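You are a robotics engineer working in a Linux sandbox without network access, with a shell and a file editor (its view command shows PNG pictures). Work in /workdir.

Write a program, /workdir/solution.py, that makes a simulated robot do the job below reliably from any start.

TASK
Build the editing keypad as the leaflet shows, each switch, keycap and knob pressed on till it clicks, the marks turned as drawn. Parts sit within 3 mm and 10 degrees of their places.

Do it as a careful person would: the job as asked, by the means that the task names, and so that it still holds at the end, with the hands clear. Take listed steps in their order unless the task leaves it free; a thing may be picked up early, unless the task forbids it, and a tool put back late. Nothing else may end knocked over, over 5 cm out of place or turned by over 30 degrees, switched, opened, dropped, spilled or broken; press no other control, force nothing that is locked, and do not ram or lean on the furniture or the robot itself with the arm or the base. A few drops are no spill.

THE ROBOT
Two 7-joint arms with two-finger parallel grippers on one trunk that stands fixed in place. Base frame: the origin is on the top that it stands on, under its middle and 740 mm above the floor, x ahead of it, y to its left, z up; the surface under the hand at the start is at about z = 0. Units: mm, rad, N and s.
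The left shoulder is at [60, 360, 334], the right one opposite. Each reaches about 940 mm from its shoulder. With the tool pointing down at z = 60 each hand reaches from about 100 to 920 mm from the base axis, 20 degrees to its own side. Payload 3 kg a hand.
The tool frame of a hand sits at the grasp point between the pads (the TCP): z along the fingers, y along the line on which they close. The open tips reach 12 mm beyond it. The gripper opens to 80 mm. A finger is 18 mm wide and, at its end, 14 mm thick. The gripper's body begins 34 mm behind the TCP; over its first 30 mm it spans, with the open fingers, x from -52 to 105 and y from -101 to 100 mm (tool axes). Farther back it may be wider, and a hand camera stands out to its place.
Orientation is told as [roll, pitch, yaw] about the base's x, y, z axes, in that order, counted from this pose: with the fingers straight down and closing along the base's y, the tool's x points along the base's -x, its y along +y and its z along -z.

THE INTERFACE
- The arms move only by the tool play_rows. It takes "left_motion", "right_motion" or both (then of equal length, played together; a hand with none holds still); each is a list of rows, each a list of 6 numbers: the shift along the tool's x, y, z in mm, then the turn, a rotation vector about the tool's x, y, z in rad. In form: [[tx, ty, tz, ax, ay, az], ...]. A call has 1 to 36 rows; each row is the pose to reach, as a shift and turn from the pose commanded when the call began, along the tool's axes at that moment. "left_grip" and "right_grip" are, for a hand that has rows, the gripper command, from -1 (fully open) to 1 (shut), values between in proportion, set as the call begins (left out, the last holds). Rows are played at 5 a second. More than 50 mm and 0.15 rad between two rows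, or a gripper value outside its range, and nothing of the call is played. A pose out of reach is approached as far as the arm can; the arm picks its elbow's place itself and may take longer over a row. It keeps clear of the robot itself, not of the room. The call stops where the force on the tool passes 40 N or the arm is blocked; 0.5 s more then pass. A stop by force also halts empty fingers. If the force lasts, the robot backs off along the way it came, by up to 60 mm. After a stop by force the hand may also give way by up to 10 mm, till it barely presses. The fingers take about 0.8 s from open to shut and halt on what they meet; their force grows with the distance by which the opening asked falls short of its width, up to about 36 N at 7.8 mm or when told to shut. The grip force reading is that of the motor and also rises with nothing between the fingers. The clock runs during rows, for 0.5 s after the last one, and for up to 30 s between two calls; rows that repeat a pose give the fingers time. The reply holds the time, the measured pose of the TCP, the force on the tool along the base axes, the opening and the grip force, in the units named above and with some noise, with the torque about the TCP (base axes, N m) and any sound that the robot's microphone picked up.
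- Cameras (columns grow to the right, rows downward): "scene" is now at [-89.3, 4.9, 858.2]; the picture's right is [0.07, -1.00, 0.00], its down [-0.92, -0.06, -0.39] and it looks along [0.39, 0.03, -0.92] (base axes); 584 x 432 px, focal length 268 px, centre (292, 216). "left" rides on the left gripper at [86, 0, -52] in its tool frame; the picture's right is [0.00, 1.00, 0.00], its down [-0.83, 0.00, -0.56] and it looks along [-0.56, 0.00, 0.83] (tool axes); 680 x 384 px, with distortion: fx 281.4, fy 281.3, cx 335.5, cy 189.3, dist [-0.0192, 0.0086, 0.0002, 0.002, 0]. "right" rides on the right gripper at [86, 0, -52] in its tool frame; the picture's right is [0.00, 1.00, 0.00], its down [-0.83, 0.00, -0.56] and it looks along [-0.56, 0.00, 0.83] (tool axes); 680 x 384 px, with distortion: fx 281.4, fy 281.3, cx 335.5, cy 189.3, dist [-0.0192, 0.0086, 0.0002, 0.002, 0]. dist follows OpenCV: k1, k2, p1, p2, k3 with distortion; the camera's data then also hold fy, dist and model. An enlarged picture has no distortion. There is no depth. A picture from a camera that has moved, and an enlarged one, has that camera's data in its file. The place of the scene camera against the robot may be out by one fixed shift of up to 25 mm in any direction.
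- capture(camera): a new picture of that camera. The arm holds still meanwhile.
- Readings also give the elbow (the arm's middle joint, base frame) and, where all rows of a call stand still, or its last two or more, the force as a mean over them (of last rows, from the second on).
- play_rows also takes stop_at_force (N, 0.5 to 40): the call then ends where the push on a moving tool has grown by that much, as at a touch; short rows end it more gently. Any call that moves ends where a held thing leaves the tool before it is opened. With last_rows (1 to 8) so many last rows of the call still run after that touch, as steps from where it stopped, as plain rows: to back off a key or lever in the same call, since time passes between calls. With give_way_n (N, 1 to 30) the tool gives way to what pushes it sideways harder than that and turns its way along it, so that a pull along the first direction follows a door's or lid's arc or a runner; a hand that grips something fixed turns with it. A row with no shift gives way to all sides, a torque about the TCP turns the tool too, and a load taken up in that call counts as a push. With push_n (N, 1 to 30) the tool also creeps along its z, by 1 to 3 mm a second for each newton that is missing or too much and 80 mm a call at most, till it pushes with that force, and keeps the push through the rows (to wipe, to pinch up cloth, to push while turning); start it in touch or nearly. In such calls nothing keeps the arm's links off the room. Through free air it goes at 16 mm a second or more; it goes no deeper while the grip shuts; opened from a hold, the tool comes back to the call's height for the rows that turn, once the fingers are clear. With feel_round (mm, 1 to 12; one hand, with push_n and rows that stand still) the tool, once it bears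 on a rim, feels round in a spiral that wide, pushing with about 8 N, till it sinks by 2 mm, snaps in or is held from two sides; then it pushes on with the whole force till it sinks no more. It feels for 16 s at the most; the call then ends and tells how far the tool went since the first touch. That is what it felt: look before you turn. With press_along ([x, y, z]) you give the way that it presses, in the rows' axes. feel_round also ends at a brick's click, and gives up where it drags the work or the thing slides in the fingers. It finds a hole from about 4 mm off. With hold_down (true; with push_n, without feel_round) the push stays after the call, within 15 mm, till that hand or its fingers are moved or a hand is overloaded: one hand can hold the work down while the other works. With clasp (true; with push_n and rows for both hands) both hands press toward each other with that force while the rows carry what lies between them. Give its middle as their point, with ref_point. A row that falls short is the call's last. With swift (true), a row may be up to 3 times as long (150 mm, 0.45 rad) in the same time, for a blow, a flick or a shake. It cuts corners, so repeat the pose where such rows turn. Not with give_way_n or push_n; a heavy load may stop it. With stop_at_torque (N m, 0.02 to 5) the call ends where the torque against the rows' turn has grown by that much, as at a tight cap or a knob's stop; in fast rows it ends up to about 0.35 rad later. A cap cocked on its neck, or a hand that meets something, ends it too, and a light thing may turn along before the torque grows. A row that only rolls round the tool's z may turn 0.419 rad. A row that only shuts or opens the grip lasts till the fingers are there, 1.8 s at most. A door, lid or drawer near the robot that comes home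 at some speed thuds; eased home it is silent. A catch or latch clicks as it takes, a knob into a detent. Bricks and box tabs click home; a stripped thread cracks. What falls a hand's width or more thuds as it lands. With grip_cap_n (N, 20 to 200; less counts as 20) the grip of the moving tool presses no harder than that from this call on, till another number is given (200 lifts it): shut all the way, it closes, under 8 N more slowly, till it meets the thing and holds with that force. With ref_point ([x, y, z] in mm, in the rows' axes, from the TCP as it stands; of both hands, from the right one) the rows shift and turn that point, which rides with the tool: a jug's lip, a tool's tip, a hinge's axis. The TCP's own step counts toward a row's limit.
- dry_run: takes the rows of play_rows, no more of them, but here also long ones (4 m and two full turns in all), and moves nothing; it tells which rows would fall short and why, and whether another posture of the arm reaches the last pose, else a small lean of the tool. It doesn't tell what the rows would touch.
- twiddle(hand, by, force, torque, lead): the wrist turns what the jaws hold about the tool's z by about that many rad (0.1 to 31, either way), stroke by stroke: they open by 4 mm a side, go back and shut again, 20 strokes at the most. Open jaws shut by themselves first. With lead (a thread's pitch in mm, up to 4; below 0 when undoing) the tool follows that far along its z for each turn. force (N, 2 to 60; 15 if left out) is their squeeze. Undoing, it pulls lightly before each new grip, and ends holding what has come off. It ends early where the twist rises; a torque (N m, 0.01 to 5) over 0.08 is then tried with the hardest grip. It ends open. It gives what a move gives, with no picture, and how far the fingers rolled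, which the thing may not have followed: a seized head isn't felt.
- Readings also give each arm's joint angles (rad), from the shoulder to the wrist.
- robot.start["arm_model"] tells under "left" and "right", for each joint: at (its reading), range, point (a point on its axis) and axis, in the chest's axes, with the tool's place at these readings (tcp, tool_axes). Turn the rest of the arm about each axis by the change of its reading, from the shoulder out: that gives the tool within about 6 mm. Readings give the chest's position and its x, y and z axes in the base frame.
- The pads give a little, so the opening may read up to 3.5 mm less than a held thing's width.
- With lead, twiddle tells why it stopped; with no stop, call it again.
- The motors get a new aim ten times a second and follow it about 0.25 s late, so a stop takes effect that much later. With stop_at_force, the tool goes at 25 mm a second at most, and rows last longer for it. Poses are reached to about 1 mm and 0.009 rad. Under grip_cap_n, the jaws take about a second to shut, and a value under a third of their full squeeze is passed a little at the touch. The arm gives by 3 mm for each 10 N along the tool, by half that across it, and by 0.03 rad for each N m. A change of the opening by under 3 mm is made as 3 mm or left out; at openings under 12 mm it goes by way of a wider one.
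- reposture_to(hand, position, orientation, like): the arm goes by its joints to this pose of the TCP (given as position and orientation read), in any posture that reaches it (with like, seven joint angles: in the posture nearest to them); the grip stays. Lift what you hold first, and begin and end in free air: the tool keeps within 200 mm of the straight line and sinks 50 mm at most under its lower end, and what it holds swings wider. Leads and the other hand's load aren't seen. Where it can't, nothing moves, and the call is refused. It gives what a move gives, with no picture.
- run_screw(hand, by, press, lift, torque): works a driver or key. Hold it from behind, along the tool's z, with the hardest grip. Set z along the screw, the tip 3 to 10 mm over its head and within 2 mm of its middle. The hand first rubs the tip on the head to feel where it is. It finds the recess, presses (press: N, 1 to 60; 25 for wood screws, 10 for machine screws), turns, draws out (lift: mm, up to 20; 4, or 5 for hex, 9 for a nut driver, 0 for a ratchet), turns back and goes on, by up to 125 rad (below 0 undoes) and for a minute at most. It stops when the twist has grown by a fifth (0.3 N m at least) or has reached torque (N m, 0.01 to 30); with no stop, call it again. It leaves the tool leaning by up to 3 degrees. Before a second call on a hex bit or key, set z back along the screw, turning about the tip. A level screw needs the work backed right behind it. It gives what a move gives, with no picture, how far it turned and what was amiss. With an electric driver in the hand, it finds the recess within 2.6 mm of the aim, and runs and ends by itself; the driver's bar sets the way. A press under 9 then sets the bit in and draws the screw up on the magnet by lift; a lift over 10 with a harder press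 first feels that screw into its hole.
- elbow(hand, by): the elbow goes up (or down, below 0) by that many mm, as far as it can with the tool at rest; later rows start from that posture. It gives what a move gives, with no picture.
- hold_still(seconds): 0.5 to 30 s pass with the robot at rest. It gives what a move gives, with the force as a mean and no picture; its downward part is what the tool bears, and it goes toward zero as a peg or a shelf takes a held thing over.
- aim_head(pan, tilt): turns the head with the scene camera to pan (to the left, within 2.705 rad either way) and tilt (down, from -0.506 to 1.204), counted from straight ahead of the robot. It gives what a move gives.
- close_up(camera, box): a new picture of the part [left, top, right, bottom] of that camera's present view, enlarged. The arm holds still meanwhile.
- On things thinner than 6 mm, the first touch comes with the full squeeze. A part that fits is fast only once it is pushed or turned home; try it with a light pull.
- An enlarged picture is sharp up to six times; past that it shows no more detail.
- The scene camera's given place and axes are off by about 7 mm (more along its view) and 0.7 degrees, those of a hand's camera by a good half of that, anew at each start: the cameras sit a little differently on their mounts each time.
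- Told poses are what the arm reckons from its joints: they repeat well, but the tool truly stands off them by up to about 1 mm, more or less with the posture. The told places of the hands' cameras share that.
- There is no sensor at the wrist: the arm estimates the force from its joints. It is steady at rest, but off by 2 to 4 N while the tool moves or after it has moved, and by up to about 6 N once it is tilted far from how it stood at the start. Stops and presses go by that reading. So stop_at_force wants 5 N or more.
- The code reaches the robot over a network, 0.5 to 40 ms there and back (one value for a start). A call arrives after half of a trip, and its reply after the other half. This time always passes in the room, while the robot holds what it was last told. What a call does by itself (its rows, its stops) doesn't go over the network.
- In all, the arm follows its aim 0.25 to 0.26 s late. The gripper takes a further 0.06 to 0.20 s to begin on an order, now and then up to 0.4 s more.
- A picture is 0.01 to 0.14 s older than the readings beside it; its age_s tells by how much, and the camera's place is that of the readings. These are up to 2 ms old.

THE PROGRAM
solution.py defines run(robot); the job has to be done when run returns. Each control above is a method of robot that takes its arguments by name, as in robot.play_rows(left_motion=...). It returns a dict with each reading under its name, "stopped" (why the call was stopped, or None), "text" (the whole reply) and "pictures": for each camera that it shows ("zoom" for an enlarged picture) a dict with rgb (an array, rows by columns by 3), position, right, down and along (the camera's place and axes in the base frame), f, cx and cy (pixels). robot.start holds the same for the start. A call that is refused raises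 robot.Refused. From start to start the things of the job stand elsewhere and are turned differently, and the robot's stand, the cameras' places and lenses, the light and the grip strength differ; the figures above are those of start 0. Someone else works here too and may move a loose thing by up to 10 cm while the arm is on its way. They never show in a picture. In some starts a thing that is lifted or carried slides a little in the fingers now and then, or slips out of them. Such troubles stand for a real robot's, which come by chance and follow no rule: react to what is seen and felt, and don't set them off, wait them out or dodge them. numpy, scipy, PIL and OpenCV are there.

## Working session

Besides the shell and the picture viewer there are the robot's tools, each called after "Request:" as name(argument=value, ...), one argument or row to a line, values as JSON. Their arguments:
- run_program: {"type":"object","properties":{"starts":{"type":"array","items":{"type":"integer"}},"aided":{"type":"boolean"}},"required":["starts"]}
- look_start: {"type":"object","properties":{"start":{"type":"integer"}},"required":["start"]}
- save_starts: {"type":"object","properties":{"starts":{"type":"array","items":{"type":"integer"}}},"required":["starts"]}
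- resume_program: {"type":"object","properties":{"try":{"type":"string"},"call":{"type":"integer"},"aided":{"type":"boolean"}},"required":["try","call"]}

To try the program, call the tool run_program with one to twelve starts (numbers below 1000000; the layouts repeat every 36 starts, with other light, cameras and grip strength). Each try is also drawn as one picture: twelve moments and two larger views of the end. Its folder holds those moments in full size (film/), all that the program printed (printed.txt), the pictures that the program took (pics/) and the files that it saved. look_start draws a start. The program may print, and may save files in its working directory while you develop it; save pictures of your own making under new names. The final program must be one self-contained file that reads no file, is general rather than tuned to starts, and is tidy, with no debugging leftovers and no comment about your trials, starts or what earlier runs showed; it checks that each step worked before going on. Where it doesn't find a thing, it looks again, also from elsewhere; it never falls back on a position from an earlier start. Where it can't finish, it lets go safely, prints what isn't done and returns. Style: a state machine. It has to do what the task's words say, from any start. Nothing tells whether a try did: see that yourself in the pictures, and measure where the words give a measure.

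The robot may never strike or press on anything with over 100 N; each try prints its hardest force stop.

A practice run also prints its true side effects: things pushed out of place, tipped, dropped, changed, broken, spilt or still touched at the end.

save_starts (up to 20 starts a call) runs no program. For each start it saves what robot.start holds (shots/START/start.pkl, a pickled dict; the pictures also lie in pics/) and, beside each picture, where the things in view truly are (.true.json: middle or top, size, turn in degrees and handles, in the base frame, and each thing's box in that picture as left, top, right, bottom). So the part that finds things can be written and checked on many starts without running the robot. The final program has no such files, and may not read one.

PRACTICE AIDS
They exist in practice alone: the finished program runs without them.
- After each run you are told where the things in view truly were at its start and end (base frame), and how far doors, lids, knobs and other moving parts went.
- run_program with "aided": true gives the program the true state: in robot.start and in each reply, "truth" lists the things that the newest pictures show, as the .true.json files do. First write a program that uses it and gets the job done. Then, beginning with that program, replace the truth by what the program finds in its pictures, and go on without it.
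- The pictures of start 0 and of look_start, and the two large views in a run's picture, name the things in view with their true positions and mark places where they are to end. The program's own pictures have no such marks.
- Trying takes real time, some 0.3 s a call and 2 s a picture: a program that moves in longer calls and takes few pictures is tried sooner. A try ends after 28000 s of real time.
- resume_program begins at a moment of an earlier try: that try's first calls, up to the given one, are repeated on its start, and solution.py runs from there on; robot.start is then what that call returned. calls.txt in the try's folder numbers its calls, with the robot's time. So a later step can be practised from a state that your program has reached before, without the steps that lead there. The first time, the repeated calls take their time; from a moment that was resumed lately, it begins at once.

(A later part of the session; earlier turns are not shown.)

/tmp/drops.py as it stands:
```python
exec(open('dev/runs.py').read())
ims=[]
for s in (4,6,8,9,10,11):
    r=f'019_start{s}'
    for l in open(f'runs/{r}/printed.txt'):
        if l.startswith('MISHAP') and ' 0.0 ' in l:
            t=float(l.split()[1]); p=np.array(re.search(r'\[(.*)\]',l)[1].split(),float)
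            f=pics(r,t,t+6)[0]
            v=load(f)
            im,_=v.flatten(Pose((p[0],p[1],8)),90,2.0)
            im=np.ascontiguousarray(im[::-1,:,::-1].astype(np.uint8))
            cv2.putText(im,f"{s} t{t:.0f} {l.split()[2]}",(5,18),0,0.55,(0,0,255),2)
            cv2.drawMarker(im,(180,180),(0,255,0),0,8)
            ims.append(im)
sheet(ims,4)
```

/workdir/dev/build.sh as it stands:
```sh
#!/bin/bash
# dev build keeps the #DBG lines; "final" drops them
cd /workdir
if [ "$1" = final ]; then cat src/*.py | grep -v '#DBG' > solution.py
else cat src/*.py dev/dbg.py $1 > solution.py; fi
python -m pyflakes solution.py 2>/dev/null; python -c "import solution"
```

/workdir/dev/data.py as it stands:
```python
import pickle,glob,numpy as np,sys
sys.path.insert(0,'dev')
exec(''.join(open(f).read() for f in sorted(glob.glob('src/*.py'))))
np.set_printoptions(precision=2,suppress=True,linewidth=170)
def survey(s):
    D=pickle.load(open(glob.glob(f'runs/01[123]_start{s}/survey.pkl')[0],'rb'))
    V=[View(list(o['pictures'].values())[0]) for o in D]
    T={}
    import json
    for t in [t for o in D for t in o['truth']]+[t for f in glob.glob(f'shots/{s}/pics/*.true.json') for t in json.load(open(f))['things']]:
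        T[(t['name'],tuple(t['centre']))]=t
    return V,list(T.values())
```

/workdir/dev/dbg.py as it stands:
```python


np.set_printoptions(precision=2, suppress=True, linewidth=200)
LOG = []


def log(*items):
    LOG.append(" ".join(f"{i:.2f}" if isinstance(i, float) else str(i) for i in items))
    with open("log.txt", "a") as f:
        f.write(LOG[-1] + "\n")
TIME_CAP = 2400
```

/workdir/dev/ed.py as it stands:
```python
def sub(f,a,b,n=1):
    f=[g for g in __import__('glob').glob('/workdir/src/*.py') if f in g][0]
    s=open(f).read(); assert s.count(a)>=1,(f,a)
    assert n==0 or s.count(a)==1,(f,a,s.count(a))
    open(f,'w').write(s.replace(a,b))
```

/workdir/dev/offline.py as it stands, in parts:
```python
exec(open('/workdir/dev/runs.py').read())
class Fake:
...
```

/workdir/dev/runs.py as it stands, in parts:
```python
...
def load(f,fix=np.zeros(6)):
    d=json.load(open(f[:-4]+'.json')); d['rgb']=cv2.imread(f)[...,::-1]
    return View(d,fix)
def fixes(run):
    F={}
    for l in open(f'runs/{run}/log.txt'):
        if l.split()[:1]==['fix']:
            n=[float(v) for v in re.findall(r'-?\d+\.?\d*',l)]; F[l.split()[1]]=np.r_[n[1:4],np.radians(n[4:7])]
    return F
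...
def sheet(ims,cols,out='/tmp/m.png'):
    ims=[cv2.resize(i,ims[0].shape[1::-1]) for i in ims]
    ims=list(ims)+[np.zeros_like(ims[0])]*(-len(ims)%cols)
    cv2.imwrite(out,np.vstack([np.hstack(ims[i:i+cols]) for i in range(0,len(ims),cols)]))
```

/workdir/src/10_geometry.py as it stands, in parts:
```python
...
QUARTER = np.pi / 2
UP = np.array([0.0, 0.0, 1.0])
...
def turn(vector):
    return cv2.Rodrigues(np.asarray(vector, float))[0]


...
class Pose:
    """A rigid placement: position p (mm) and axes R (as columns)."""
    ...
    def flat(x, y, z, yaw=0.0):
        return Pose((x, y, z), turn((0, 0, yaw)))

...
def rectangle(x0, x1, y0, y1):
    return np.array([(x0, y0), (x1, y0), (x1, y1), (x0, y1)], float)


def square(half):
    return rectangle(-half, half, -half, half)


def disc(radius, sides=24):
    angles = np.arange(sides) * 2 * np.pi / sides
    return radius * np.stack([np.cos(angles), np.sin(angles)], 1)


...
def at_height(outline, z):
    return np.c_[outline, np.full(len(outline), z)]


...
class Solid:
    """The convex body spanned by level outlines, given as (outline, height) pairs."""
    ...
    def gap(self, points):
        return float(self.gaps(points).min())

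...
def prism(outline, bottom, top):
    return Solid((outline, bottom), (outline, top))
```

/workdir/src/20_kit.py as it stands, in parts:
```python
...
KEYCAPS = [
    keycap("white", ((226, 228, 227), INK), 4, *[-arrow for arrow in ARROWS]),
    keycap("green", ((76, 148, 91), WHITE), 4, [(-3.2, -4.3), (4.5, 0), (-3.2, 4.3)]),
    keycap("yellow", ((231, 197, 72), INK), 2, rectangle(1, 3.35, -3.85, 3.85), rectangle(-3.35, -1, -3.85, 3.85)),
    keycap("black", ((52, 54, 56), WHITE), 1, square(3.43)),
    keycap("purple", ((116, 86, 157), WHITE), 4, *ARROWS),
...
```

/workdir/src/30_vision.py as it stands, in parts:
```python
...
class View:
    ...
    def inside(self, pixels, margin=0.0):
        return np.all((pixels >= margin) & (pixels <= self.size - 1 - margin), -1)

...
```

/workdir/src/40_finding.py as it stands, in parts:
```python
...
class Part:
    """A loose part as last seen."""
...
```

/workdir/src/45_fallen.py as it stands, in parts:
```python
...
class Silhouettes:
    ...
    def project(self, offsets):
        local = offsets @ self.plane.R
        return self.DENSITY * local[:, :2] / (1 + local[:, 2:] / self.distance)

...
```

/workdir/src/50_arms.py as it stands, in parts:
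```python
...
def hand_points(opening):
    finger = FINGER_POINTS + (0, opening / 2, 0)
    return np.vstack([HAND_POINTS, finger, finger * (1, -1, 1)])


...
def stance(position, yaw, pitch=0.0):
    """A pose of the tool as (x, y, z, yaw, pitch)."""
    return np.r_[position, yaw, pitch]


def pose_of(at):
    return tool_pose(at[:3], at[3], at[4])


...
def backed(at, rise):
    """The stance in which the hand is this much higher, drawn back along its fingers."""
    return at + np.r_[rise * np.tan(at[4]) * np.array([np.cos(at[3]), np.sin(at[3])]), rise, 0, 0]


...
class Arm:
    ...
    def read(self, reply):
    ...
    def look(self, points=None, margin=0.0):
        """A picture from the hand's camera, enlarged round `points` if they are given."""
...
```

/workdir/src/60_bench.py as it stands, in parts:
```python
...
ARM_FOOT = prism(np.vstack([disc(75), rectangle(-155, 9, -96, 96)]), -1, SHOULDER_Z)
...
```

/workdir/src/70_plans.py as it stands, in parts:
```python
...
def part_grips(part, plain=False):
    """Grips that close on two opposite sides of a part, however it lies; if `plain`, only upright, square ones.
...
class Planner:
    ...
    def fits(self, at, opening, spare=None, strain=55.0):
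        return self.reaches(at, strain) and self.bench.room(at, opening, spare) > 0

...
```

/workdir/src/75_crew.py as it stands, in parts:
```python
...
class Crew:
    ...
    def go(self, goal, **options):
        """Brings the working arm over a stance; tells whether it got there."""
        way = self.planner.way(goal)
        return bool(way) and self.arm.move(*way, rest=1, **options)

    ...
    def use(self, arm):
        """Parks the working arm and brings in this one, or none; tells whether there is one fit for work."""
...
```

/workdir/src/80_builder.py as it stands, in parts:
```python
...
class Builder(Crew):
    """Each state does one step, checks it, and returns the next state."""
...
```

View /tmp/m.png

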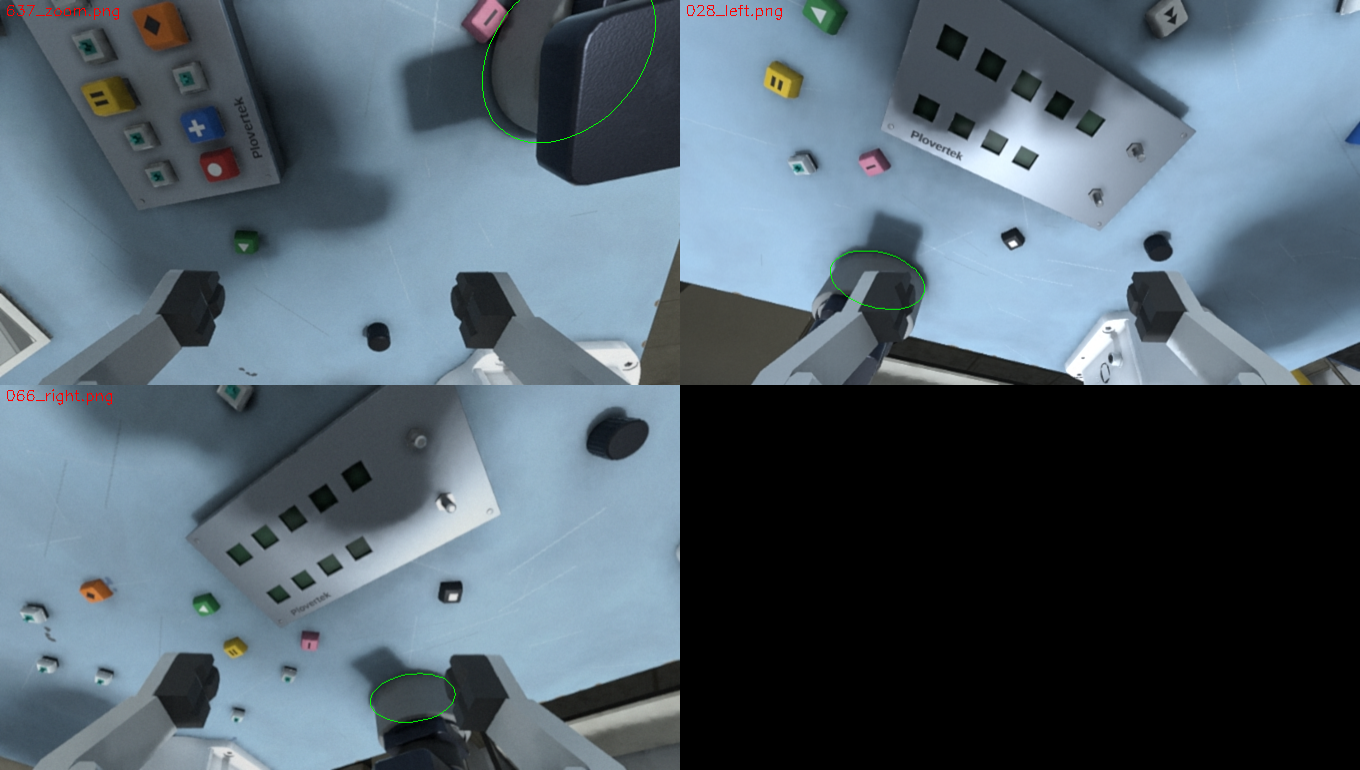

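```bash
cd /workdir && cat dev/x_reach3.py | head -50; cat > dev/x_mast.py <<'E'


def run(robot):
    b = Builder(robot)
    s = b.clear_view
    while s and s != b.survey:
        s = s()
    for arm in b.arms:
        b.use(arm)
        for ang in (0.0, 0.5, 1.0, 1.4):
            for z, pitch in ((110, -0.6), (190, -0.6)):
                a = ang * arm.sign
                at = stance((190 * np.cos(a), 190 * np.sin(a), z), a + np.pi, pitch)
                ok = b.go(at, opening=80)
                log("mast", arm.side, at, ok, arm.fix)
                if ok:
                    arm.look()
    b.use(None)
E
dev/build.sh dev/x_mast.py
```

```text
import re, pickle
def run(robot):
    b = Builder(robot); b.clear_view()
    L, R = b.arms
    OUT = []
    def first_bad(arm, head, stances):
        tr = arm.trace(head, 150, 0.7)
        rows = tr + [np.r_[s[:3], tr[-1][3:]] for s in stances]
        if len(rows) > 36: return None, "long"
        t = robot.dry_run(**arm.rows(rows)).get(arm.side + " hand would fall short")
        if not t: return len(stances), "free"
        m = re.search(r"\(row (\d+): (.*?);", t)
        return int(m[1]) - len(tr) - 1, "b" if "body" in m[2] else "o" if "other" in m[2] else "j" if "joint" in m[2] else "?"
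    def nearest(arm, post, phi, pitch, lat, lift, opening):
        out = np.array([np.cos(phi), np.sin(phi)]); side = np.array([-out[1], out[0]])
        yaw = phi + (0 if pitch > 0 else np.pi)
        z = lift + TIPS * np.cos(pitch) + 9 * abs(np.sin(pitch))
        at = lambda d, z=z: stance((*(post + d * out + lat * side), z), yaw, pitch)
        head = [at(230, 90), at(215)]
        ds = np.arange(205, 10, -10)
        k, why = first_bad(arm, head, [at(d) for d in ds])
        if why != "b" or k < 0: return f"-{why}"
        ds = ds[k] + np.arange(20, -1, -1.0)
        k, why = first_bad(arm, head, [at(d) for d in ds])
        if why != "b" or k < 1: return f"-{why}"
        OUT.append((arm.side, post, at(ds[k - 1]), opening)); pickle.dump(OUT, open("guard.pkl", "wb"))
        return f"{ds[k - 1]:.0f}"
    M = np.zeros(2)
    for arm, cases in ((L, ((L.shoulder, -1.6), (L.shoulder, -1.1), (L.shoulder, 1.2), (M, 0.0), (M, 0.7))), (R, ((R.shoulder, 0.3), (R.shoulder, 1.3), (M, 0.0), (M, 0.7), (M, -0.7)))):
        arm.reposture(arm.ready)
        for post, phi in cases:
            arm.reposture(arm.ready)
            arm.move(stance((*post + 330 * np.array([np.cos(0.5 * phi), np.sin(0.5 * phi)]), 120), 0.5 * phi), rest=3, opening=80)
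            for pitch, lift in ((0.85, 0.8), (0.85, 20), (0.85, 55), (0.95, 5.8)) + (((-0.3, 0.8), (-0.01, 0.8), (-0.01, 55)) if post is M else ()):
                log(arm.side, post, phi, pitch, lift, *[nearest(arm, post, phi, pitch, lat, lift, 80) for lat in (-90, -60, -30, 0, 30, 60, 90)])
        arm.reposture(arm.ready); arm.reposture(arm.park)
```

Request:
run_program(
  starts=[410],
)

```text
start 410: the program ran to its end; ended at 125 s after 97 calls; force stops 0; side effects: none; picture: runs/048_start410/film.png
truly, at the start (base frame, mm): keypad case middle [340.0, 118.0, 19.0], turned -168.0 degrees; white keycap middle [317.0, -88.0, 5.0], turned -27.0 degrees; green keycap middle [426.0, -115.0, 5.0], turned -132.0 degrees; yellow keycap middle [261.0, -168.0, 5.0], turned -157.0 degrees; black keycap middle [414.0, -34.0, 5.0], turned 71.0 degrees; purple keycap middle [269.0, 4.0, 5.0], turned -162.0 degrees; red keycap middle [252.0, -222.0, 5.0], turned 169.0 degrees; blue keycap middle [211.0, -31.0, 5.0], turned 178.0 degrees; key switch middle [88.0, 236.0, 8.0], turned -139.0 degrees; pink keycap middle [267.0, -79.0, 5.0], turned -14.0 degrees; orange keycap middle [360.0, -289.0, 5.0], turned 131.0 degrees; knurled knob middle [249.0, 246.0, 9.0], turned -17.0 degrees; knurled knob middle [366.0, -100.0, 9.0], turned -134.0 degrees; leaflet middle [576.0, 84.0, 133.0], turned -92.0 degrees
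truly, at the end (base frame, mm): keypad case middle [340.0, 118.0, 19.0], turned -168.0 degrees; key switch middle [327.0, 241.0, 8.0], turned -107.0 degrees; white keycap middle [317.0, -88.0, 5.0], turned -27.0 degrees; yellow keycap middle [261.0, -168.0, 5.0], turned -157.0 degrees; key switch middle [373.0, 262.0, 8.0], turned 180.0 degrees; black keycap middle [414.0, -34.0, 5.0], turned 71.0 degrees; purple keycap middle [269.0, 4.0, 5.0], turned -162.0 degrees; key switch middle [315.0, -31.0, 8.0], turned -148.0 degrees; red keycap middle [252.0, -222.0, 5.0], turned 169.0 degrees; key switch middle [138.0, 87.0, 8.0], turned 55.0 degrees; blue keycap middle [211.0, -31.0, 5.0], turned 178.0 degrees; pink keycap middle [267.0, -79.0, 5.0], turned -14.0 degrees; orange keycap middle [360.0, -289.0, 5.0], turned 131.0 degrees; knurled knob middle [249.0, 246.0, 9.0], turned -17.0 degrees; knurled knob middle [366.0, -100.0, 9.0], turned -134.0 degrees
```

```bash
cd /workdir && grep mast runs/048_start410/log.txt | cut -c1-120; cat > /tmp/t_mast.py <<'E'
exec(open('/workdir/dev/runs.py').read())
run='048_start410'
fx=fixes(run)
ims=[]
for f in sorted(glob.glob(f'runs/{run}/pics/*_[lr]*.png')):
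    v=load(f,fx[f.split('_')[-1][:-4]])
    c=np.array([[0,0,60.]])
    if v.camera.R[2,2]>-0.5 and v.inside(v.project(c),5).all():
        im=v.image[...,::-1].astype(np.uint8).copy()
        for z in (0,50,100,150): cv2.polylines(im,[v.project(at_height(disc(52,48),z)).astype(np.int32)],True,(0,255,0),1)
        cv2.putText(im,f.split('/')[-1]+str(v.camera.p.round()),(5,15),0,0.5,(0,0,255),1)
        ims.append(im)
print(len(ims))
sheet(ims[::max(1,len(ims)//6)][:6],2)
E
python /tmp/t_mast.py
```

```text
mast left [190.     0.   110.     3.14  -0.6 ] False [ 5.02  4.75 -3.67 -0.01  0.    0.  ]
mast left [190.     0.   190.     3.14  -0.6 ] False [ 5.02  4.75 -3.67 -0.01  0.    0.  ]
mast left [166.74  91.09 110.     3.64  -0.6 ] True [ 5.02  4.75 -3.67 -0.01  0.    0.  ]
mast left [166.74  91.09 190.     3.64  -0.6 ] True [ 5.02  4.75 -3.67 -0.01  0.    0.  ]
mast left [102.66 159.88 110.     4.14  -0.6 ] False [ 5.02  4.75 -3.67 -0.01  0.    0.  ]
mast left [102.66 159.88 190.     4.14  -0.6 ] False [ 5.02  4.75 -3.67 -0.01  0.    0.  ]
mast left [ 32.29 187.24 110.     4.54  -0.6 ] False [ 5.02  4.75 -3.67 -0.01  0.    0.  ]
mast left [ 32.29 187.24 190.     4.54  -0.6 ] False [ 5.02  4.75 -3.67 -0.01  0.    0.  ]
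mast right [190.    -0.   110.     3.14  -0.6 ] True [-1.45  0.26 -4.82 -0.    0.   -0.  ]
mast right [190.    -0.   190.     3.14  -0.6 ] True [-1.45  0.26 -4.82 -0.    0.   -0.  ]
mast right [166.74 -91.09 110.     2.64  -0.6 ] True [-1.45  0.26 -4.82 -0.    0.   -0.  ]
mast right [166.74 -91.09 190.     2.64  -0.6 ] True [-1.45  0.26 -4.82 -0.    0.   -0.  ]
mast right [ 102.66 -159.88  110.      2.14   -0.6 ] False [-1.45  0.26 -4.82 -0.    0.   -0.  ]
mast right [ 102.66 -159.88  190.      2.14   -0.6 ] False [-1.45  0.26 -4.82 -0.    0.   -0.  ]
mast right [  32.29 -187.24  110.      1.74   -0.6 ] False [-1.45  0.26 -4.82 -0.    0.   -0.  ]
mast right [  32.29 -187.24  190.      1.74   -0.6 ] False [-1.45  0.26 -4.82 -0.    0.   -0.  ]
6
```

View /tmp/m.png

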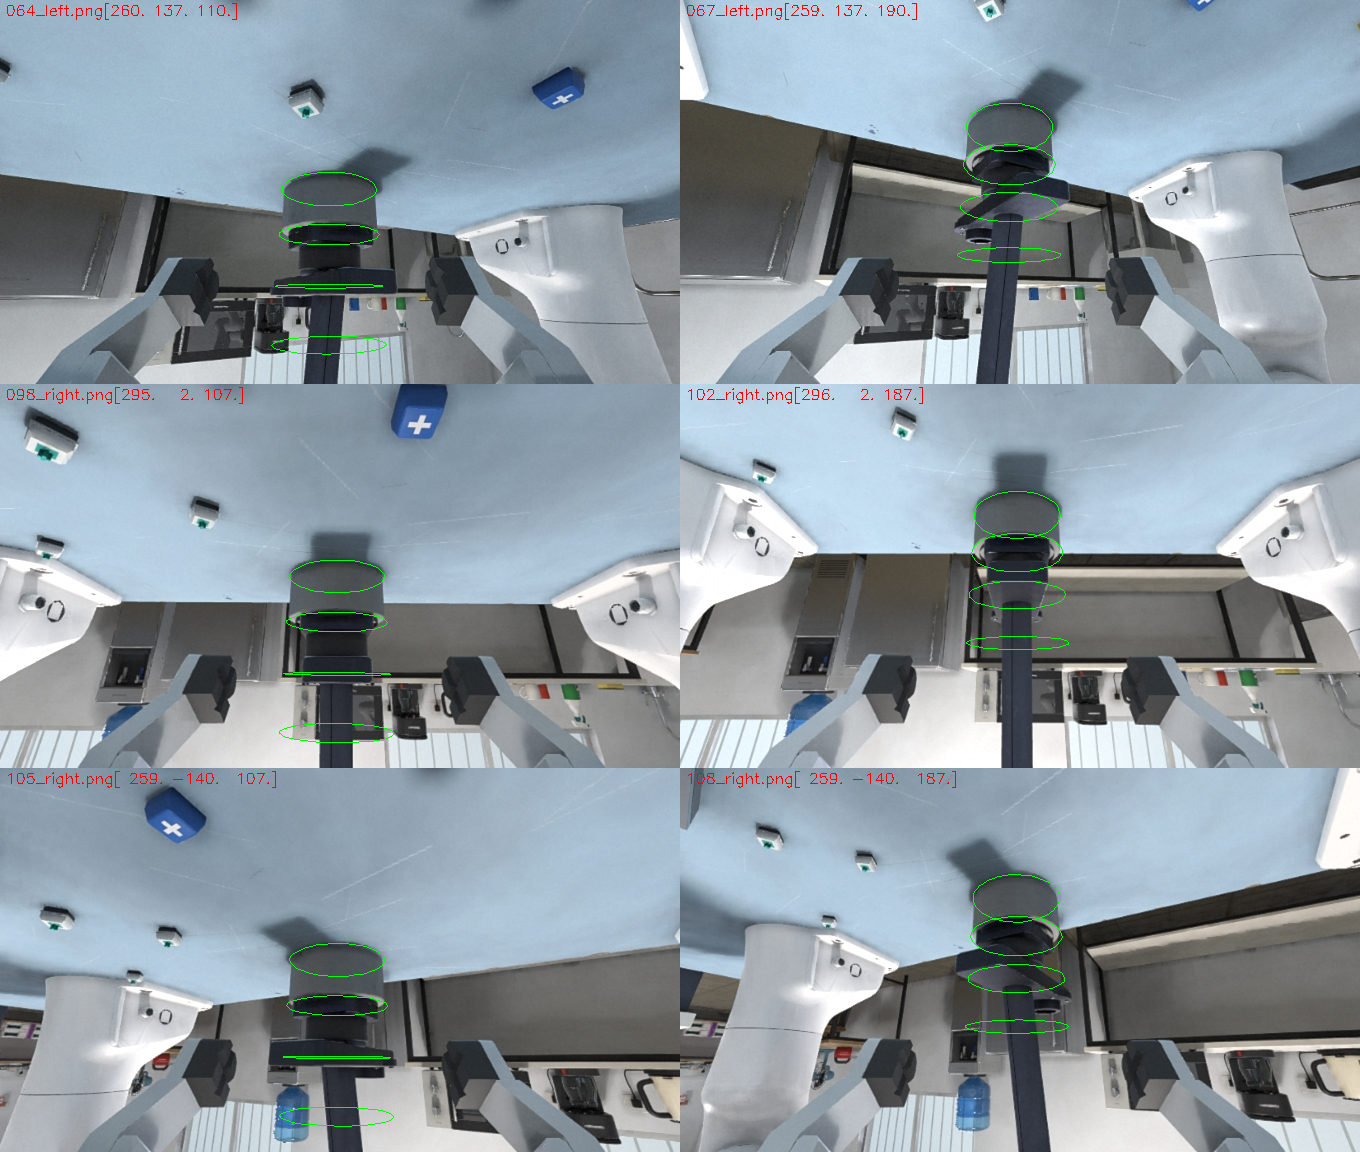

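```bash
cd /workdir && ls runs/*/guard.pkl; for f in $(ls runs/*/guard.pkl); do grep '\[0. 0.\]' $(dirname $f)/log.txt | cut -c1-120; done | head -60
```

```text
runs/030_start36/guard.pkl
runs/031_start39/guard.pkl
left [0. 0.] 0.00 0.85 0.80 40 50 46 39 48 50 38
left [0. 0.] 0.00 0.85 20 54 66 -free 50 66 66 52
left [0. 0.] 0.00 0.85 55 -free 46 44 28 -free -free -free
left [0. 0.] 0.00 0.95 5.80 42 55 54 39 55 55 39
left [0. 0.] 0.00 -0.30 0.80 49 -b -free -b -free -b 48
left [0. 0.] 0.00 -0.01 0.80 66 -b 81 -b 80 -j 67
left [0. 0.] 0.00 -0.01 55 36 -b 62 -b 59 -j -j
left [0. 0.] 0.70 0.85 0.80 42 52 -free 40 -b -j -j
left [0. 0.] 0.70 0.85 20 -free 66 65 -j -b -j -j
left [0. 0.] 0.70 0.85 55 -free 46 43 30 -j -j -j
left [0. 0.] 0.70 0.95 5.80 -free -free -free 39 -free -j -j
left [0. 0.] 0.70 -0.30 0.80 49 57 -free -j -j -j -j
left [0. 0.] 0.70 -0.01 0.80 -j -free -j -j -j -j -j
left [0. 0.] 0.70 -0.01 55 -free 42 -free -j -j -j -j
right [0. 0.] 0.00 0.85 0.80 40 52 51 39 51 52 40
right [0. 0.] 0.00 0.85 20 54 67 66 50 66 67 53
right [0. 0.] 0.00 0.85 55 -free 46 45 26 45 46 -free
right [0. 0.] 0.00 0.95 5.80 44 57 56 40 57 57 43
right [0. 0.] 0.00 -0.30 0.80 49 57 -b -free -free -free -b
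right [0. 0.] 0.00 -0.01 0.80 65 65 -j 83 79 66 -b
right [0. 0.] 0.00 -0.01 55 -j 41 -b -free 59 41 -b
right [0. 0.] 0.70 0.85 0.80 40 51 48 40 -b -b -b
right [0. 0.] 0.70 0.85 20 53 67 66 50 -b -b -b
right [0. 0.] 0.70 0.85 55 -free 46 45 30 -b -b -b
right [0. 0.] 0.70 0.95 5.80 42 56 55 38 -b -o -b
right [0. 0.] 0.70 -0.30 0.80 -b -b -b -b -o -b -b
right [0. 0.] 0.70 -0.01 0.80 -b -b -b -b -b -b -o
right [0. 0.] 0.70 -0.01 55 -b -b -b -b -b -b -o
right [0. 0.] -0.70 0.85 0.80 -j -j -j 40 50 51 40
right [0. 0.] -0.70 0.85 20 -j -j -j 50 66 67 53
right [0. 0.] -0.70 0.85 55 -j -j -j 32 -free 46 -free
right [0. 0.] -0.70 0.95 5.80 -j -j -free 39 56 56 42
right [0. 0.] -0.70 -0.30 0.80 -j -j -j -j 65 57 49
right [0. 0.] -0.70 -0.01 0.80 -j -j -j -j 156 67 67
right [0. 0.] -0.70 -0.01 55 -j -j -j -j -free -free 42
```

```bash
cd /workdir && for d in runs/03[2-9]_* runs/04[0-7]_*; do if ! grep -q "is built" $d/printed.txt 2>/dev/null; then echo "$(basename $d) $(grep -c MISHAP $d/log.txt) stress=$(grep -c 'class .*(Builder)' $d/solution.py) | $(tail -1 $d/printed.txt | cut -c1-50) | $(grep stuck $d/log.txt | tail -1 | cut -c1-70)"; fi; done; echo; for n in 032 033 034 035 036 037 038 039 040 041 042 043 044 045 046 047; do echo -n "$n: $(ls -d runs/${n}_* | wc -l) runs, $(cat runs/${n}_*/log.txt | grep -c 'MISHAP [0-3]\.') drops; "; done; python dev/drops.py 2>/dev/null | tail -15
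```

```text
032_start110 0 stress=0 | Not done: blue keycap, knob 1, knob 2 |     stuck blue keycap [161.42 306.17   5.4 ] 0
032_start120 4 stress=0 | Not done: switch 9, white keycap, green keycap, ye |     stuck switch [185.15 404.95   7.85] 401
033_start119 1 stress=0 | Not done: switch 1, switch 2, white keycap, green  | 
033_start126 0 stress=0 | Not done: switch 1, switch 2, switch 3, switch 4,  | 
033_start156 1 stress=0 | Not done: white keycap, purple keycap, pink keycap | 
034_start145 0 stress=0 | AttributeError: 'NoneType' object has no attribute | 
034_start152 0 stress=0 | AttributeError: 'NoneType' object has no attribute | 
034_start155 3 stress=0 | Not done: white keycap, yellow keycap, purple keyc | 
034_start157 5 stress=0 | Not done: knob 1 | 
034_start160 1 stress=0 | Not done: white keycap, green keycap, black keycap |     stuck switch [300.45 451.96   7.85] 1691
034_start162 2 stress=0 | Not done: white keycap, green keycap, yellow keyca | 
035_start126  stress=0 |  | 
035_start145  stress=0 |  | 
035_start152  stress=0 |  | 
035_start160  stress=0 |  | 
036_start156 4 stress=0 | Not done: white keycap, orange keycap, knob 1, kno | 
037_start219 6 stress=1 | Not done: yellow keycap, knob 1, knob 2 |     stuck yellow keycap [42.73 56.39  5.09] 0
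037_start227 6 stress=1 | Not done: knob 2 | 
038_start252 18 stress=1 | Not done: knob 1, knob 2 | 
038_start256 4 stress=1 | Not done: green keycap, knob 1, knob 2 |     stuck green keycap [485.67  83.1    4.88] 0
038_start259 0 stress=1 | Not done: switch 1, switch 2, switch 3, switch 4,  | 
038_start264 0 stress=1 | ZeroDivisionError: Weights sum to zero, can't be n | 
039_start259 2 stress=1 | Not done: switch 7, switch 8, switch 9, white keyc | 
039_start260 12 stress=1 | Not done: switch 5, switch 6, switch 7, switch 8,  | 
039_start264 5 stress=1 | Not done: switch 2, switch 3, switch 4, switch 5,  | 
039_start268 5 stress=1 | Not done: white keycap, green keycap, yellow keyca | 
040_start260  stress=0 | OK [330.   0. 200.   0.   0.] True [0.956, -0.077, | 
041_start289 9 stress=1 | Not done: black keycap, orange keycap, knob 1, kno | 
041_start303 2 stress=1 | Not done: switch 4, switch 5, switch 6, switch 7,  | 
042_start305 1 stress=1 | Not done: switch 8, switch 9, white keycap, green  |     stuck switch [131.64 310.09   6.07] 0
042_start324 4 stress=1 | Not done: green keycap, red keycap, knob 1, knob 2 |     stuck red keycap [332.58 240.8   26.62] 5662
043_start305  stress=0 | [0, 0, -55.0, 0, 0, 0] None [390.6, 149.8, 65.6] 8 | 
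047_start419 3 stress=1 | Not done: pink keycap |     stuck pink keycap [ 53.5  -31.86   5.4 ] 0

032: 12 runs, 9 drops; 033: 12 runs, 9 drops; 034: 12 runs, 9 drops; 035: 4 runs, 0 drops; 036: 12 runs, 13 drops; 037: 12 runs, 64 drops; 038: 12 runs, 57 drops; 039: 12 runs, 60 drops; 040: 1 runs, 0 drops; 041: 12 runs, 71 drops; 042: 12 runs, 73 drops; 043: 1 runs, 0 drops; 044: 12 runs, 7 drops; 045: 12 runs, 6 drops; 046: 12 runs, 8 drops; 047: 8 runs, 10 drops; 036_start180 pink carry [172.  47.  23.] True None None False
037_start219 yellow carry [152. -23.  65.] False None None True
037_start222 black set_down [301. -30.  28.] False None None False
039_start261 switch carry [350.  34.  69.] False [382.93 232.19] 201 False
041_start264 yellow carry [246. 104.  76.] False None None False
041_start264 red aim [235. 216.  73.] False None None True
041_start303 switch carry [282.  85.  69.] True None None True
042_start289 switch carry [147.  89.  67.] False [ 362.66 -148.46] 321 False
042_start298 switch carry [314.  81.  70.] False [ 369.56 -117.27] 205 False
042_start298 switch carry [255. 137.  71.] False [361.71 341.89] 231 True
046_start406 switch carry [391. 223.  68.] False [187.32 385.42] 260 True
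047_start415 yellow aim [265. 142.  58.] False None None True
047_start419 pink carry [158.  34.  68.] False None None False
[ 26.5   54.    93.75 137.8  165.05 260.  ] 74 thuds 20
Counter({('switch', 'carry', False): 65, ('cap', 'carry', False): 30, ('switch', 'carry', True): 13, ('cap', 'carry', True): 6, ('cap', 'aim', False): 5, ('switch', 'aim', False): 4, ('knob', 'carry', False): 2, ('cap', 'set_down', False): 1, ('switch', 'set_down', False): 1, ('switch', 'aim', True): 1})grep: runs/035_start126/log.txt: No such file or directory
grep: runs/035_start126/log.txt: No such file or directory
grep: runs/035_start145/log.txt: No such file or directory
grep: runs/035_start145/log.txt: No such file or directory
grep: runs/035_start152/log.txt: No such file or directory
grep: runs/035_start152/log.txt: No such file or directory
grep: runs/035_start160/log.txt: No such file or directory
grep: runs/035_start160/log.txt: No such file or directory
grep: runs/040_start260/log.txt: No such file or directory
grep: runs/040_start260/log.txt: No such file or directory
grep: runs/043_start305/log.txt: No such file or directory
grep: runs/043_start305/log.txt: No such file or directory
cat: 'runs/035_*/log.txt': No such file or directory
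cat: 'runs/040_*/log.txt': No such file or directory
cat: 'runs/043_*/log.txt': No such file or directory
```

```bash
cd /workdir && cat > /tmp/t_mast2.py <<'E'
exec(open('/workdir/dev/runs.py').read())
run='048_start410'
fx=fixes(run)
S=[prism(disc(52),0,52),prism(disc(44),52,62),prism(disc(36),62,84),prism(rectangle(-80,80,-31,31),82,106),prism(square(17),106,300)]
ims=[]
for n in ('064_left','098_right','105_right','067_left','102_right','108_right'):
    v=load(f'runs/{run}/pics/{n}.png',fx[n[4:]])
    k=3; im=cv2.resize((255*(v.image[...,::-1]/255)**0.55).astype(np.uint8),None,fx=k,fy=k,interpolation=cv2.INTER_CUBIC)
    for s in S:
        h=cv2.convexHull(((v.project(s.points)+.5)*k-.5).astype(np.float32)).astype(np.int32)
        cv2.polylines(im,[h],True,(0,255,0),1)
    c=(v.project(np.array([0,0,75.]))+.5)*k
    ims.append(cv2.getRectSubPix(im,(500,560),tuple(map(float,c)))[::-1,::-1])
sheet(ims,3)
E
python /tmp/t_mast2.py
```

```text
(no output)
```

View /tmp/m.png

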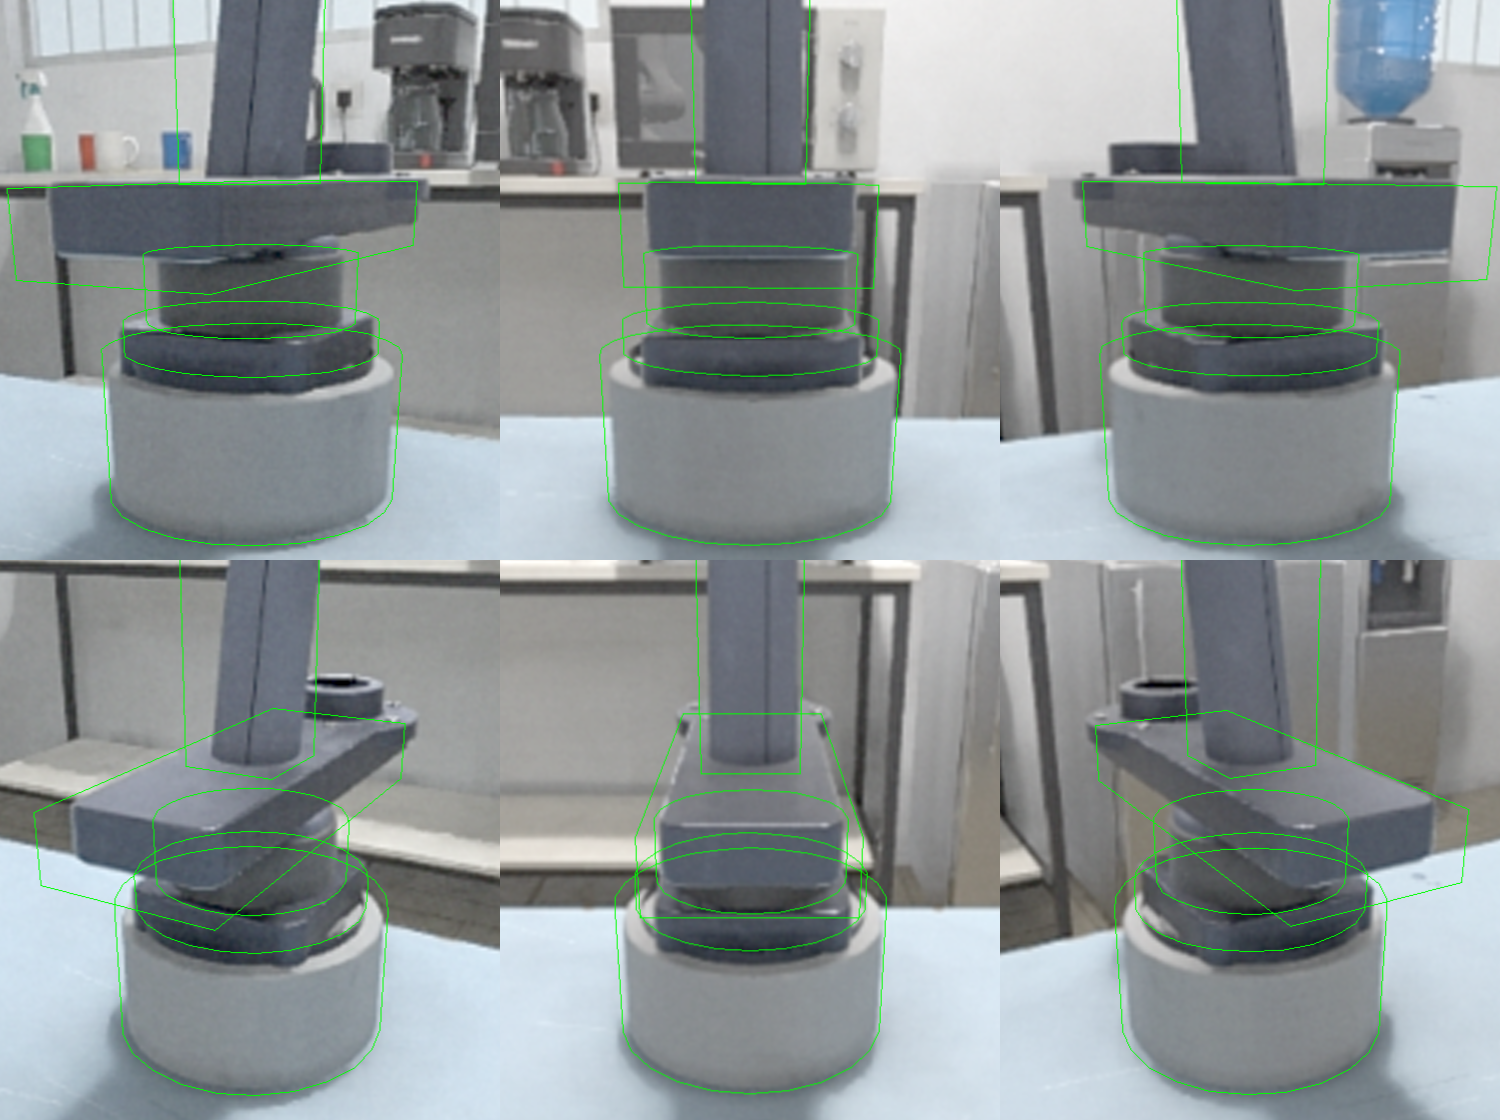

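```bash
cd /workdir && cat > /tmp/t_plate.py <<'E'
exec(open('/workdir/dev/runs.py').read())
import os
PL=prism(rectangle(-95,70,-27,27),87,108)
n=0;bad=[]
for d in sorted(glob.glob('runs/04[1-7]_start*')):
    if not os.path.exists(d+'/log.txt'): continue
    for l in open(d+'/log.txt'):
        if l.startswith('  JOB'):
            A=[np.array([float(x) for x in m.split()]) for m in re.findall(r'\[([^\]]*)\]',l)]
            n+=1
            for k,at in enumerate(A):
                g=min(PL.gap(pose_of(backed(at,r))(hand_points(26))) for r in (0,10,20,35,50) if r==0 or at[2]+r<72)
                if g<0: bad.append((d[5:],l.split()[2],'goal' if k else 'grip',at.round(2),round(g,1)))
print(n,len(bad))
for b in bad[:40]: print(*b)
E
python /tmp/t_plate.py
```

```text
2297 61
041_start260 switch goal [158.86 -41.63  40.19  -0.39   0.  ] -7.2
041_start260 switch goal [141.89 -81.95  40.38  -0.39   0.  ] -0.5
041_start260 white goal [159.2  -41.7   48.41  -0.4    0.  ] -5.6
041_start260 white goal [158.76 -41.56  48.82  -0.39   0.  ] -5.2
041_start260 red goal [141.98 -81.52  48.84  -0.4    0.  ] -1.9
041_start264 orange grip [ 5.54 91.95 16.2   0.52  0.6 ] -0.1
041_start264 pink grip [  36.95 -115.95   15.63   -0.26    0.35] -3.1
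041_start268 switch goal [165.08  19.45  40.73   0.1    0.  ] -7.7
041_start268 red goal [163.78 -25.12  49.27   0.09   0.  ] -4.7
041_start268 red goal [164.81 -25.34  49.32   0.09   0.  ] -4.7
041_start268 green grip [ 96.33 -95.82  15.63  -1.18   0.35] -5.0
041_start288 switch grip [116.21  43.74  16.2    0.41   0.6 ] -0.5
041_start288 pink grip [172.74  45.1   13.3    0.28   0.  ] -1.6
041_start294 green grip [167.79 -23.23  13.3   -0.22   0.  ] -7.7
041_start302 switch grip [139.32  86.89  15.8    0.96   0.  ] -5.2
042_start289 knob goal [149.64 -67.46  54.65   0.97   0.  ] -8.6
042_start289 knob grip [151.74 -15.1   42.54   0.97   0.  ] -2.8
042_start289 knob goal [149.28 -67.48  54.97  -2.17   0.  ] -9.0
042_start295 purple grip [ 66.25 125.19  15.4   -3.18  -0.3 ] -3.9
042_start299 switch goal [167.01 -47.02  40.18   4.68   0.  ] -4.2
042_start299 switch goal [166.77 -46.19  40.03   4.67   0.  ] -4.2
042_start299 purple goal [151.36 -44.3   48.22   4.6    0.  ] -7.9
042_start299 knob goal [154.24  -1.86  54.74   4.6    0.  ] -9.3
042_start299 knob grip [170.08 -29.62  38.47   6.15   0.  ] -5.5
042_start299 knob goal [173.22  -5.82  38.47   6.15   0.  ] -5.0
042_start306 red grip [145.49  70.12  38.15   0.45   0.  ] -5.8
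042_start324 switch grip [115.82  42.27  16.2    0.41   0.6 ] -1.1
042_start324 pink grip [172.47  43.6   13.3    0.28   0.  ] -1.8
044_start20 yellow grip [103.25 -70.81  16.2    0.57   0.6 ] -0.1
044_start22 white grip [133.36 -27.49  15.63  -0.47   0.35] -6.2
044_start22 knob goal [133.12  90.56  54.28   0.77   0.  ] -0.7
044_start23 switch grip [133.26  86.79  15.8    0.56   0.  ] -8.8
044_start27 knob grip [159.49  24.46  16.5    1.57   0.  ] -9.8
044_start28 switch grip [ 92.7  -18.72  16.08   2.1   -0.5 ] -1.7
045_start35 switch grip [85.68  5.97 16.08  2.87 -0.5 ] -5.3
045_start35 black grip [149.42 -36.34  13.3    1.33   0.  ] -10.3
045_start56 yellow grip [104.79 -69.94  15.4    3.51  -0.3 ] -1.8
045_start58 white grip [133.62 -28.18  15.63  -0.67   0.35] -5.0
045_start58 knob grip [ 82.32 -18.6   18.58   2.88  -0.5 ] -6.2
045_start58 case grip [122.34  72.04  41.5    1.05   0.  ] -8.5
```

```bash
cd /workdir && cat dev/offline.py; python - <<'E'
import sys
sys.path.insert(0,'dev')
from ed import sub
sub('60_', '''MAST = prism(np.vstack([disc(52), rectangle(-150, 0, -45, 45)]), -1, 800)  # with the strip of table behind it
''', '''MAST_FOOT = Solid((disc(51), -1), (disc(51), 48), (disc(33), 88))
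MAST = prism(np.vstack([disc(22), rectangle(-150, -30, -45, 45)]), -1, 800)  # with the strip of table behind it
MAST_PLATE = Solid((rectangle(-95, 70, -27, 27), 87), (rectangle(-95, 70, -27, 27), 108))  # it turns with the head
''')
sub('60_', '''        self.feet = [(ARM_FOOT, np.r_[shoulder, 0]) for shoulder in shoulders] + [(MAST, np.zeros(3))]
''', '''        self.feet = [(ARM_FOOT, np.r_[shoulder, 0]) for shoulder in shoulders] + [(MAST_FOOT, 0), (MAST, 0)]
        self.pan = QUARTER  # which way the head is turned while an arm works
''')
sub('60_', '''        gaps += [foot.gap(points - place) for foot, place in self.feet]
''', '''        gaps += [foot.gap(points - place) for foot, place in self.feet] + [MAST_PLATE.gap(points @ turn(self.pan * UP))]
''')
E
sed -i 's/^MAST_PLATE = .*/MAST_PLATE = prism(rectangle(-95, 70, -27, 27), 87, 108)  # lies on the foot and turns with the head/' src/60_bench.py
```

```text
exec(open('/workdir/dev/runs.py').read())
class Fake:
    Refused=Exception
    def __init__(s,n): s.start=pickle.load(open(f'shots/{n}/start.pkl','rb'))
def world(s):
    V,T=survey(s); b=Builder(Fake(s)); B=b.bench
    B.leaflet,B.leaflet_margin=find_leaflet(V[0]),9.0
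    for t in T:
        c=t['centre']; n=t['name']
        if 'leaflet' in n: continue
        k=SWITCH if 'switch' in n else KNOB if 'knob' in n else next((k for k in KEYCAPS if k.name in n),None)
        if k: B.parts.append(Part(k,Pose.flat(c[0],c[1],0,np.radians(t['yaw'])),1))
        else: tc=t
    g=[Pose.flat(*tc['centre'][:2],0,np.radians(tc['yaw'])+k*QUARTER) for k in range(4)]
    B.case=g[0]
    return b,tc
```

```bash
cd /workdir && cat > /tmp/t_map.py <<'E'
exec(open('/workdir/dev/offline.py').read())
b=Builder(Fake(0)); B=b.bench; B.case=Pose.flat(400,100,0,0)
newfeet=list(B.feet); OLD=prism(np.vstack([disc(52), rectangle(-150, 0, -45, 45)]), -1, 800)
plate=MAST_PLATE
def count(part):
    return any(p.fits(g.at,g.gape,part) for g in G for p in b.planners.values())
pans={'L':QUARTER,'F':0,'R':-QUARTER,'a':QUARTER/2,'b':-QUARTER/2}
for deg in (-110,-90,-70,-50,-30,0,30,50,70,90,110):
    row=[]
    for r in (62,66,72,80,92,110,130):
        cell=[]
        for yaw in (0.0,0.35,0.78):
            a=np.radians(deg)
            part=Part(KEYCAPS[0],Pose.flat(r*np.cos(a),r*np.sin(a),0,a+yaw),1); B.parts=[part]
            G=part_grips(part)
            B.feet=newfeet[:2]+[(OLD,0)]; MAST_PLATE=prism(square(1),0,1)
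            s='o' if count(part) else '.'
            B.feet=newfeet; MAST_PLATE=plate
            for k,p in pans.items():
                B.pan=p
                if count(part): s+=k; break
            else: s+='.'
            cell.append(s)
        row.append(' '.join(cell))
    print(f'{deg:5d} ',' | '.join(row),flush=True)
E
time timeout 570 python /tmp/t_map.py
```

```text
 -110  .. .. .. | .. .. .. | .F .F .F | .F .F .F | .. .. .. | oL oF oF | oL oL oL
  -90  .F .F .F | .F .F .. | .F .F .F | .F .F .F | oF oF oF | oF oL oL | oL oL oL
  -70  .F .F .F | .F .F .F | .F .F oF | oF oF oF | oL oL oL | oL oL oL | oL oL oL
  -50  .a .a .a | .L .L .F | .L oL .L | oL oL oL | oL oL oL | oL oL oL | oL oL oL
  -30  .L .L .L | .L .L .L | .L oL oL | oL oL oL | oL oL oL | oL oL oL | oL oL oL
    0  .L .L .L | .L .L .L | .L oL oL | oL oL oL | oL oL oL | oL oL oL | oL oL oL
   30  .L .L .L | .L .L .L | .L oL oL | oL oL oL | oL oL oL | oL oL oL | oL oL oL
   50  .b .b .b | .L .L .F | .L oL oL | oL oL oL | oL oL oL | oL oL oL | oL oL oL
   70  .F .F .F | .F .F .F | .L oL .L | oL oL oL | oL oL oL | oL oL oL | oL oL oL
real	9m30.009s
user	9m45.648s
sys	0m1.012s
```

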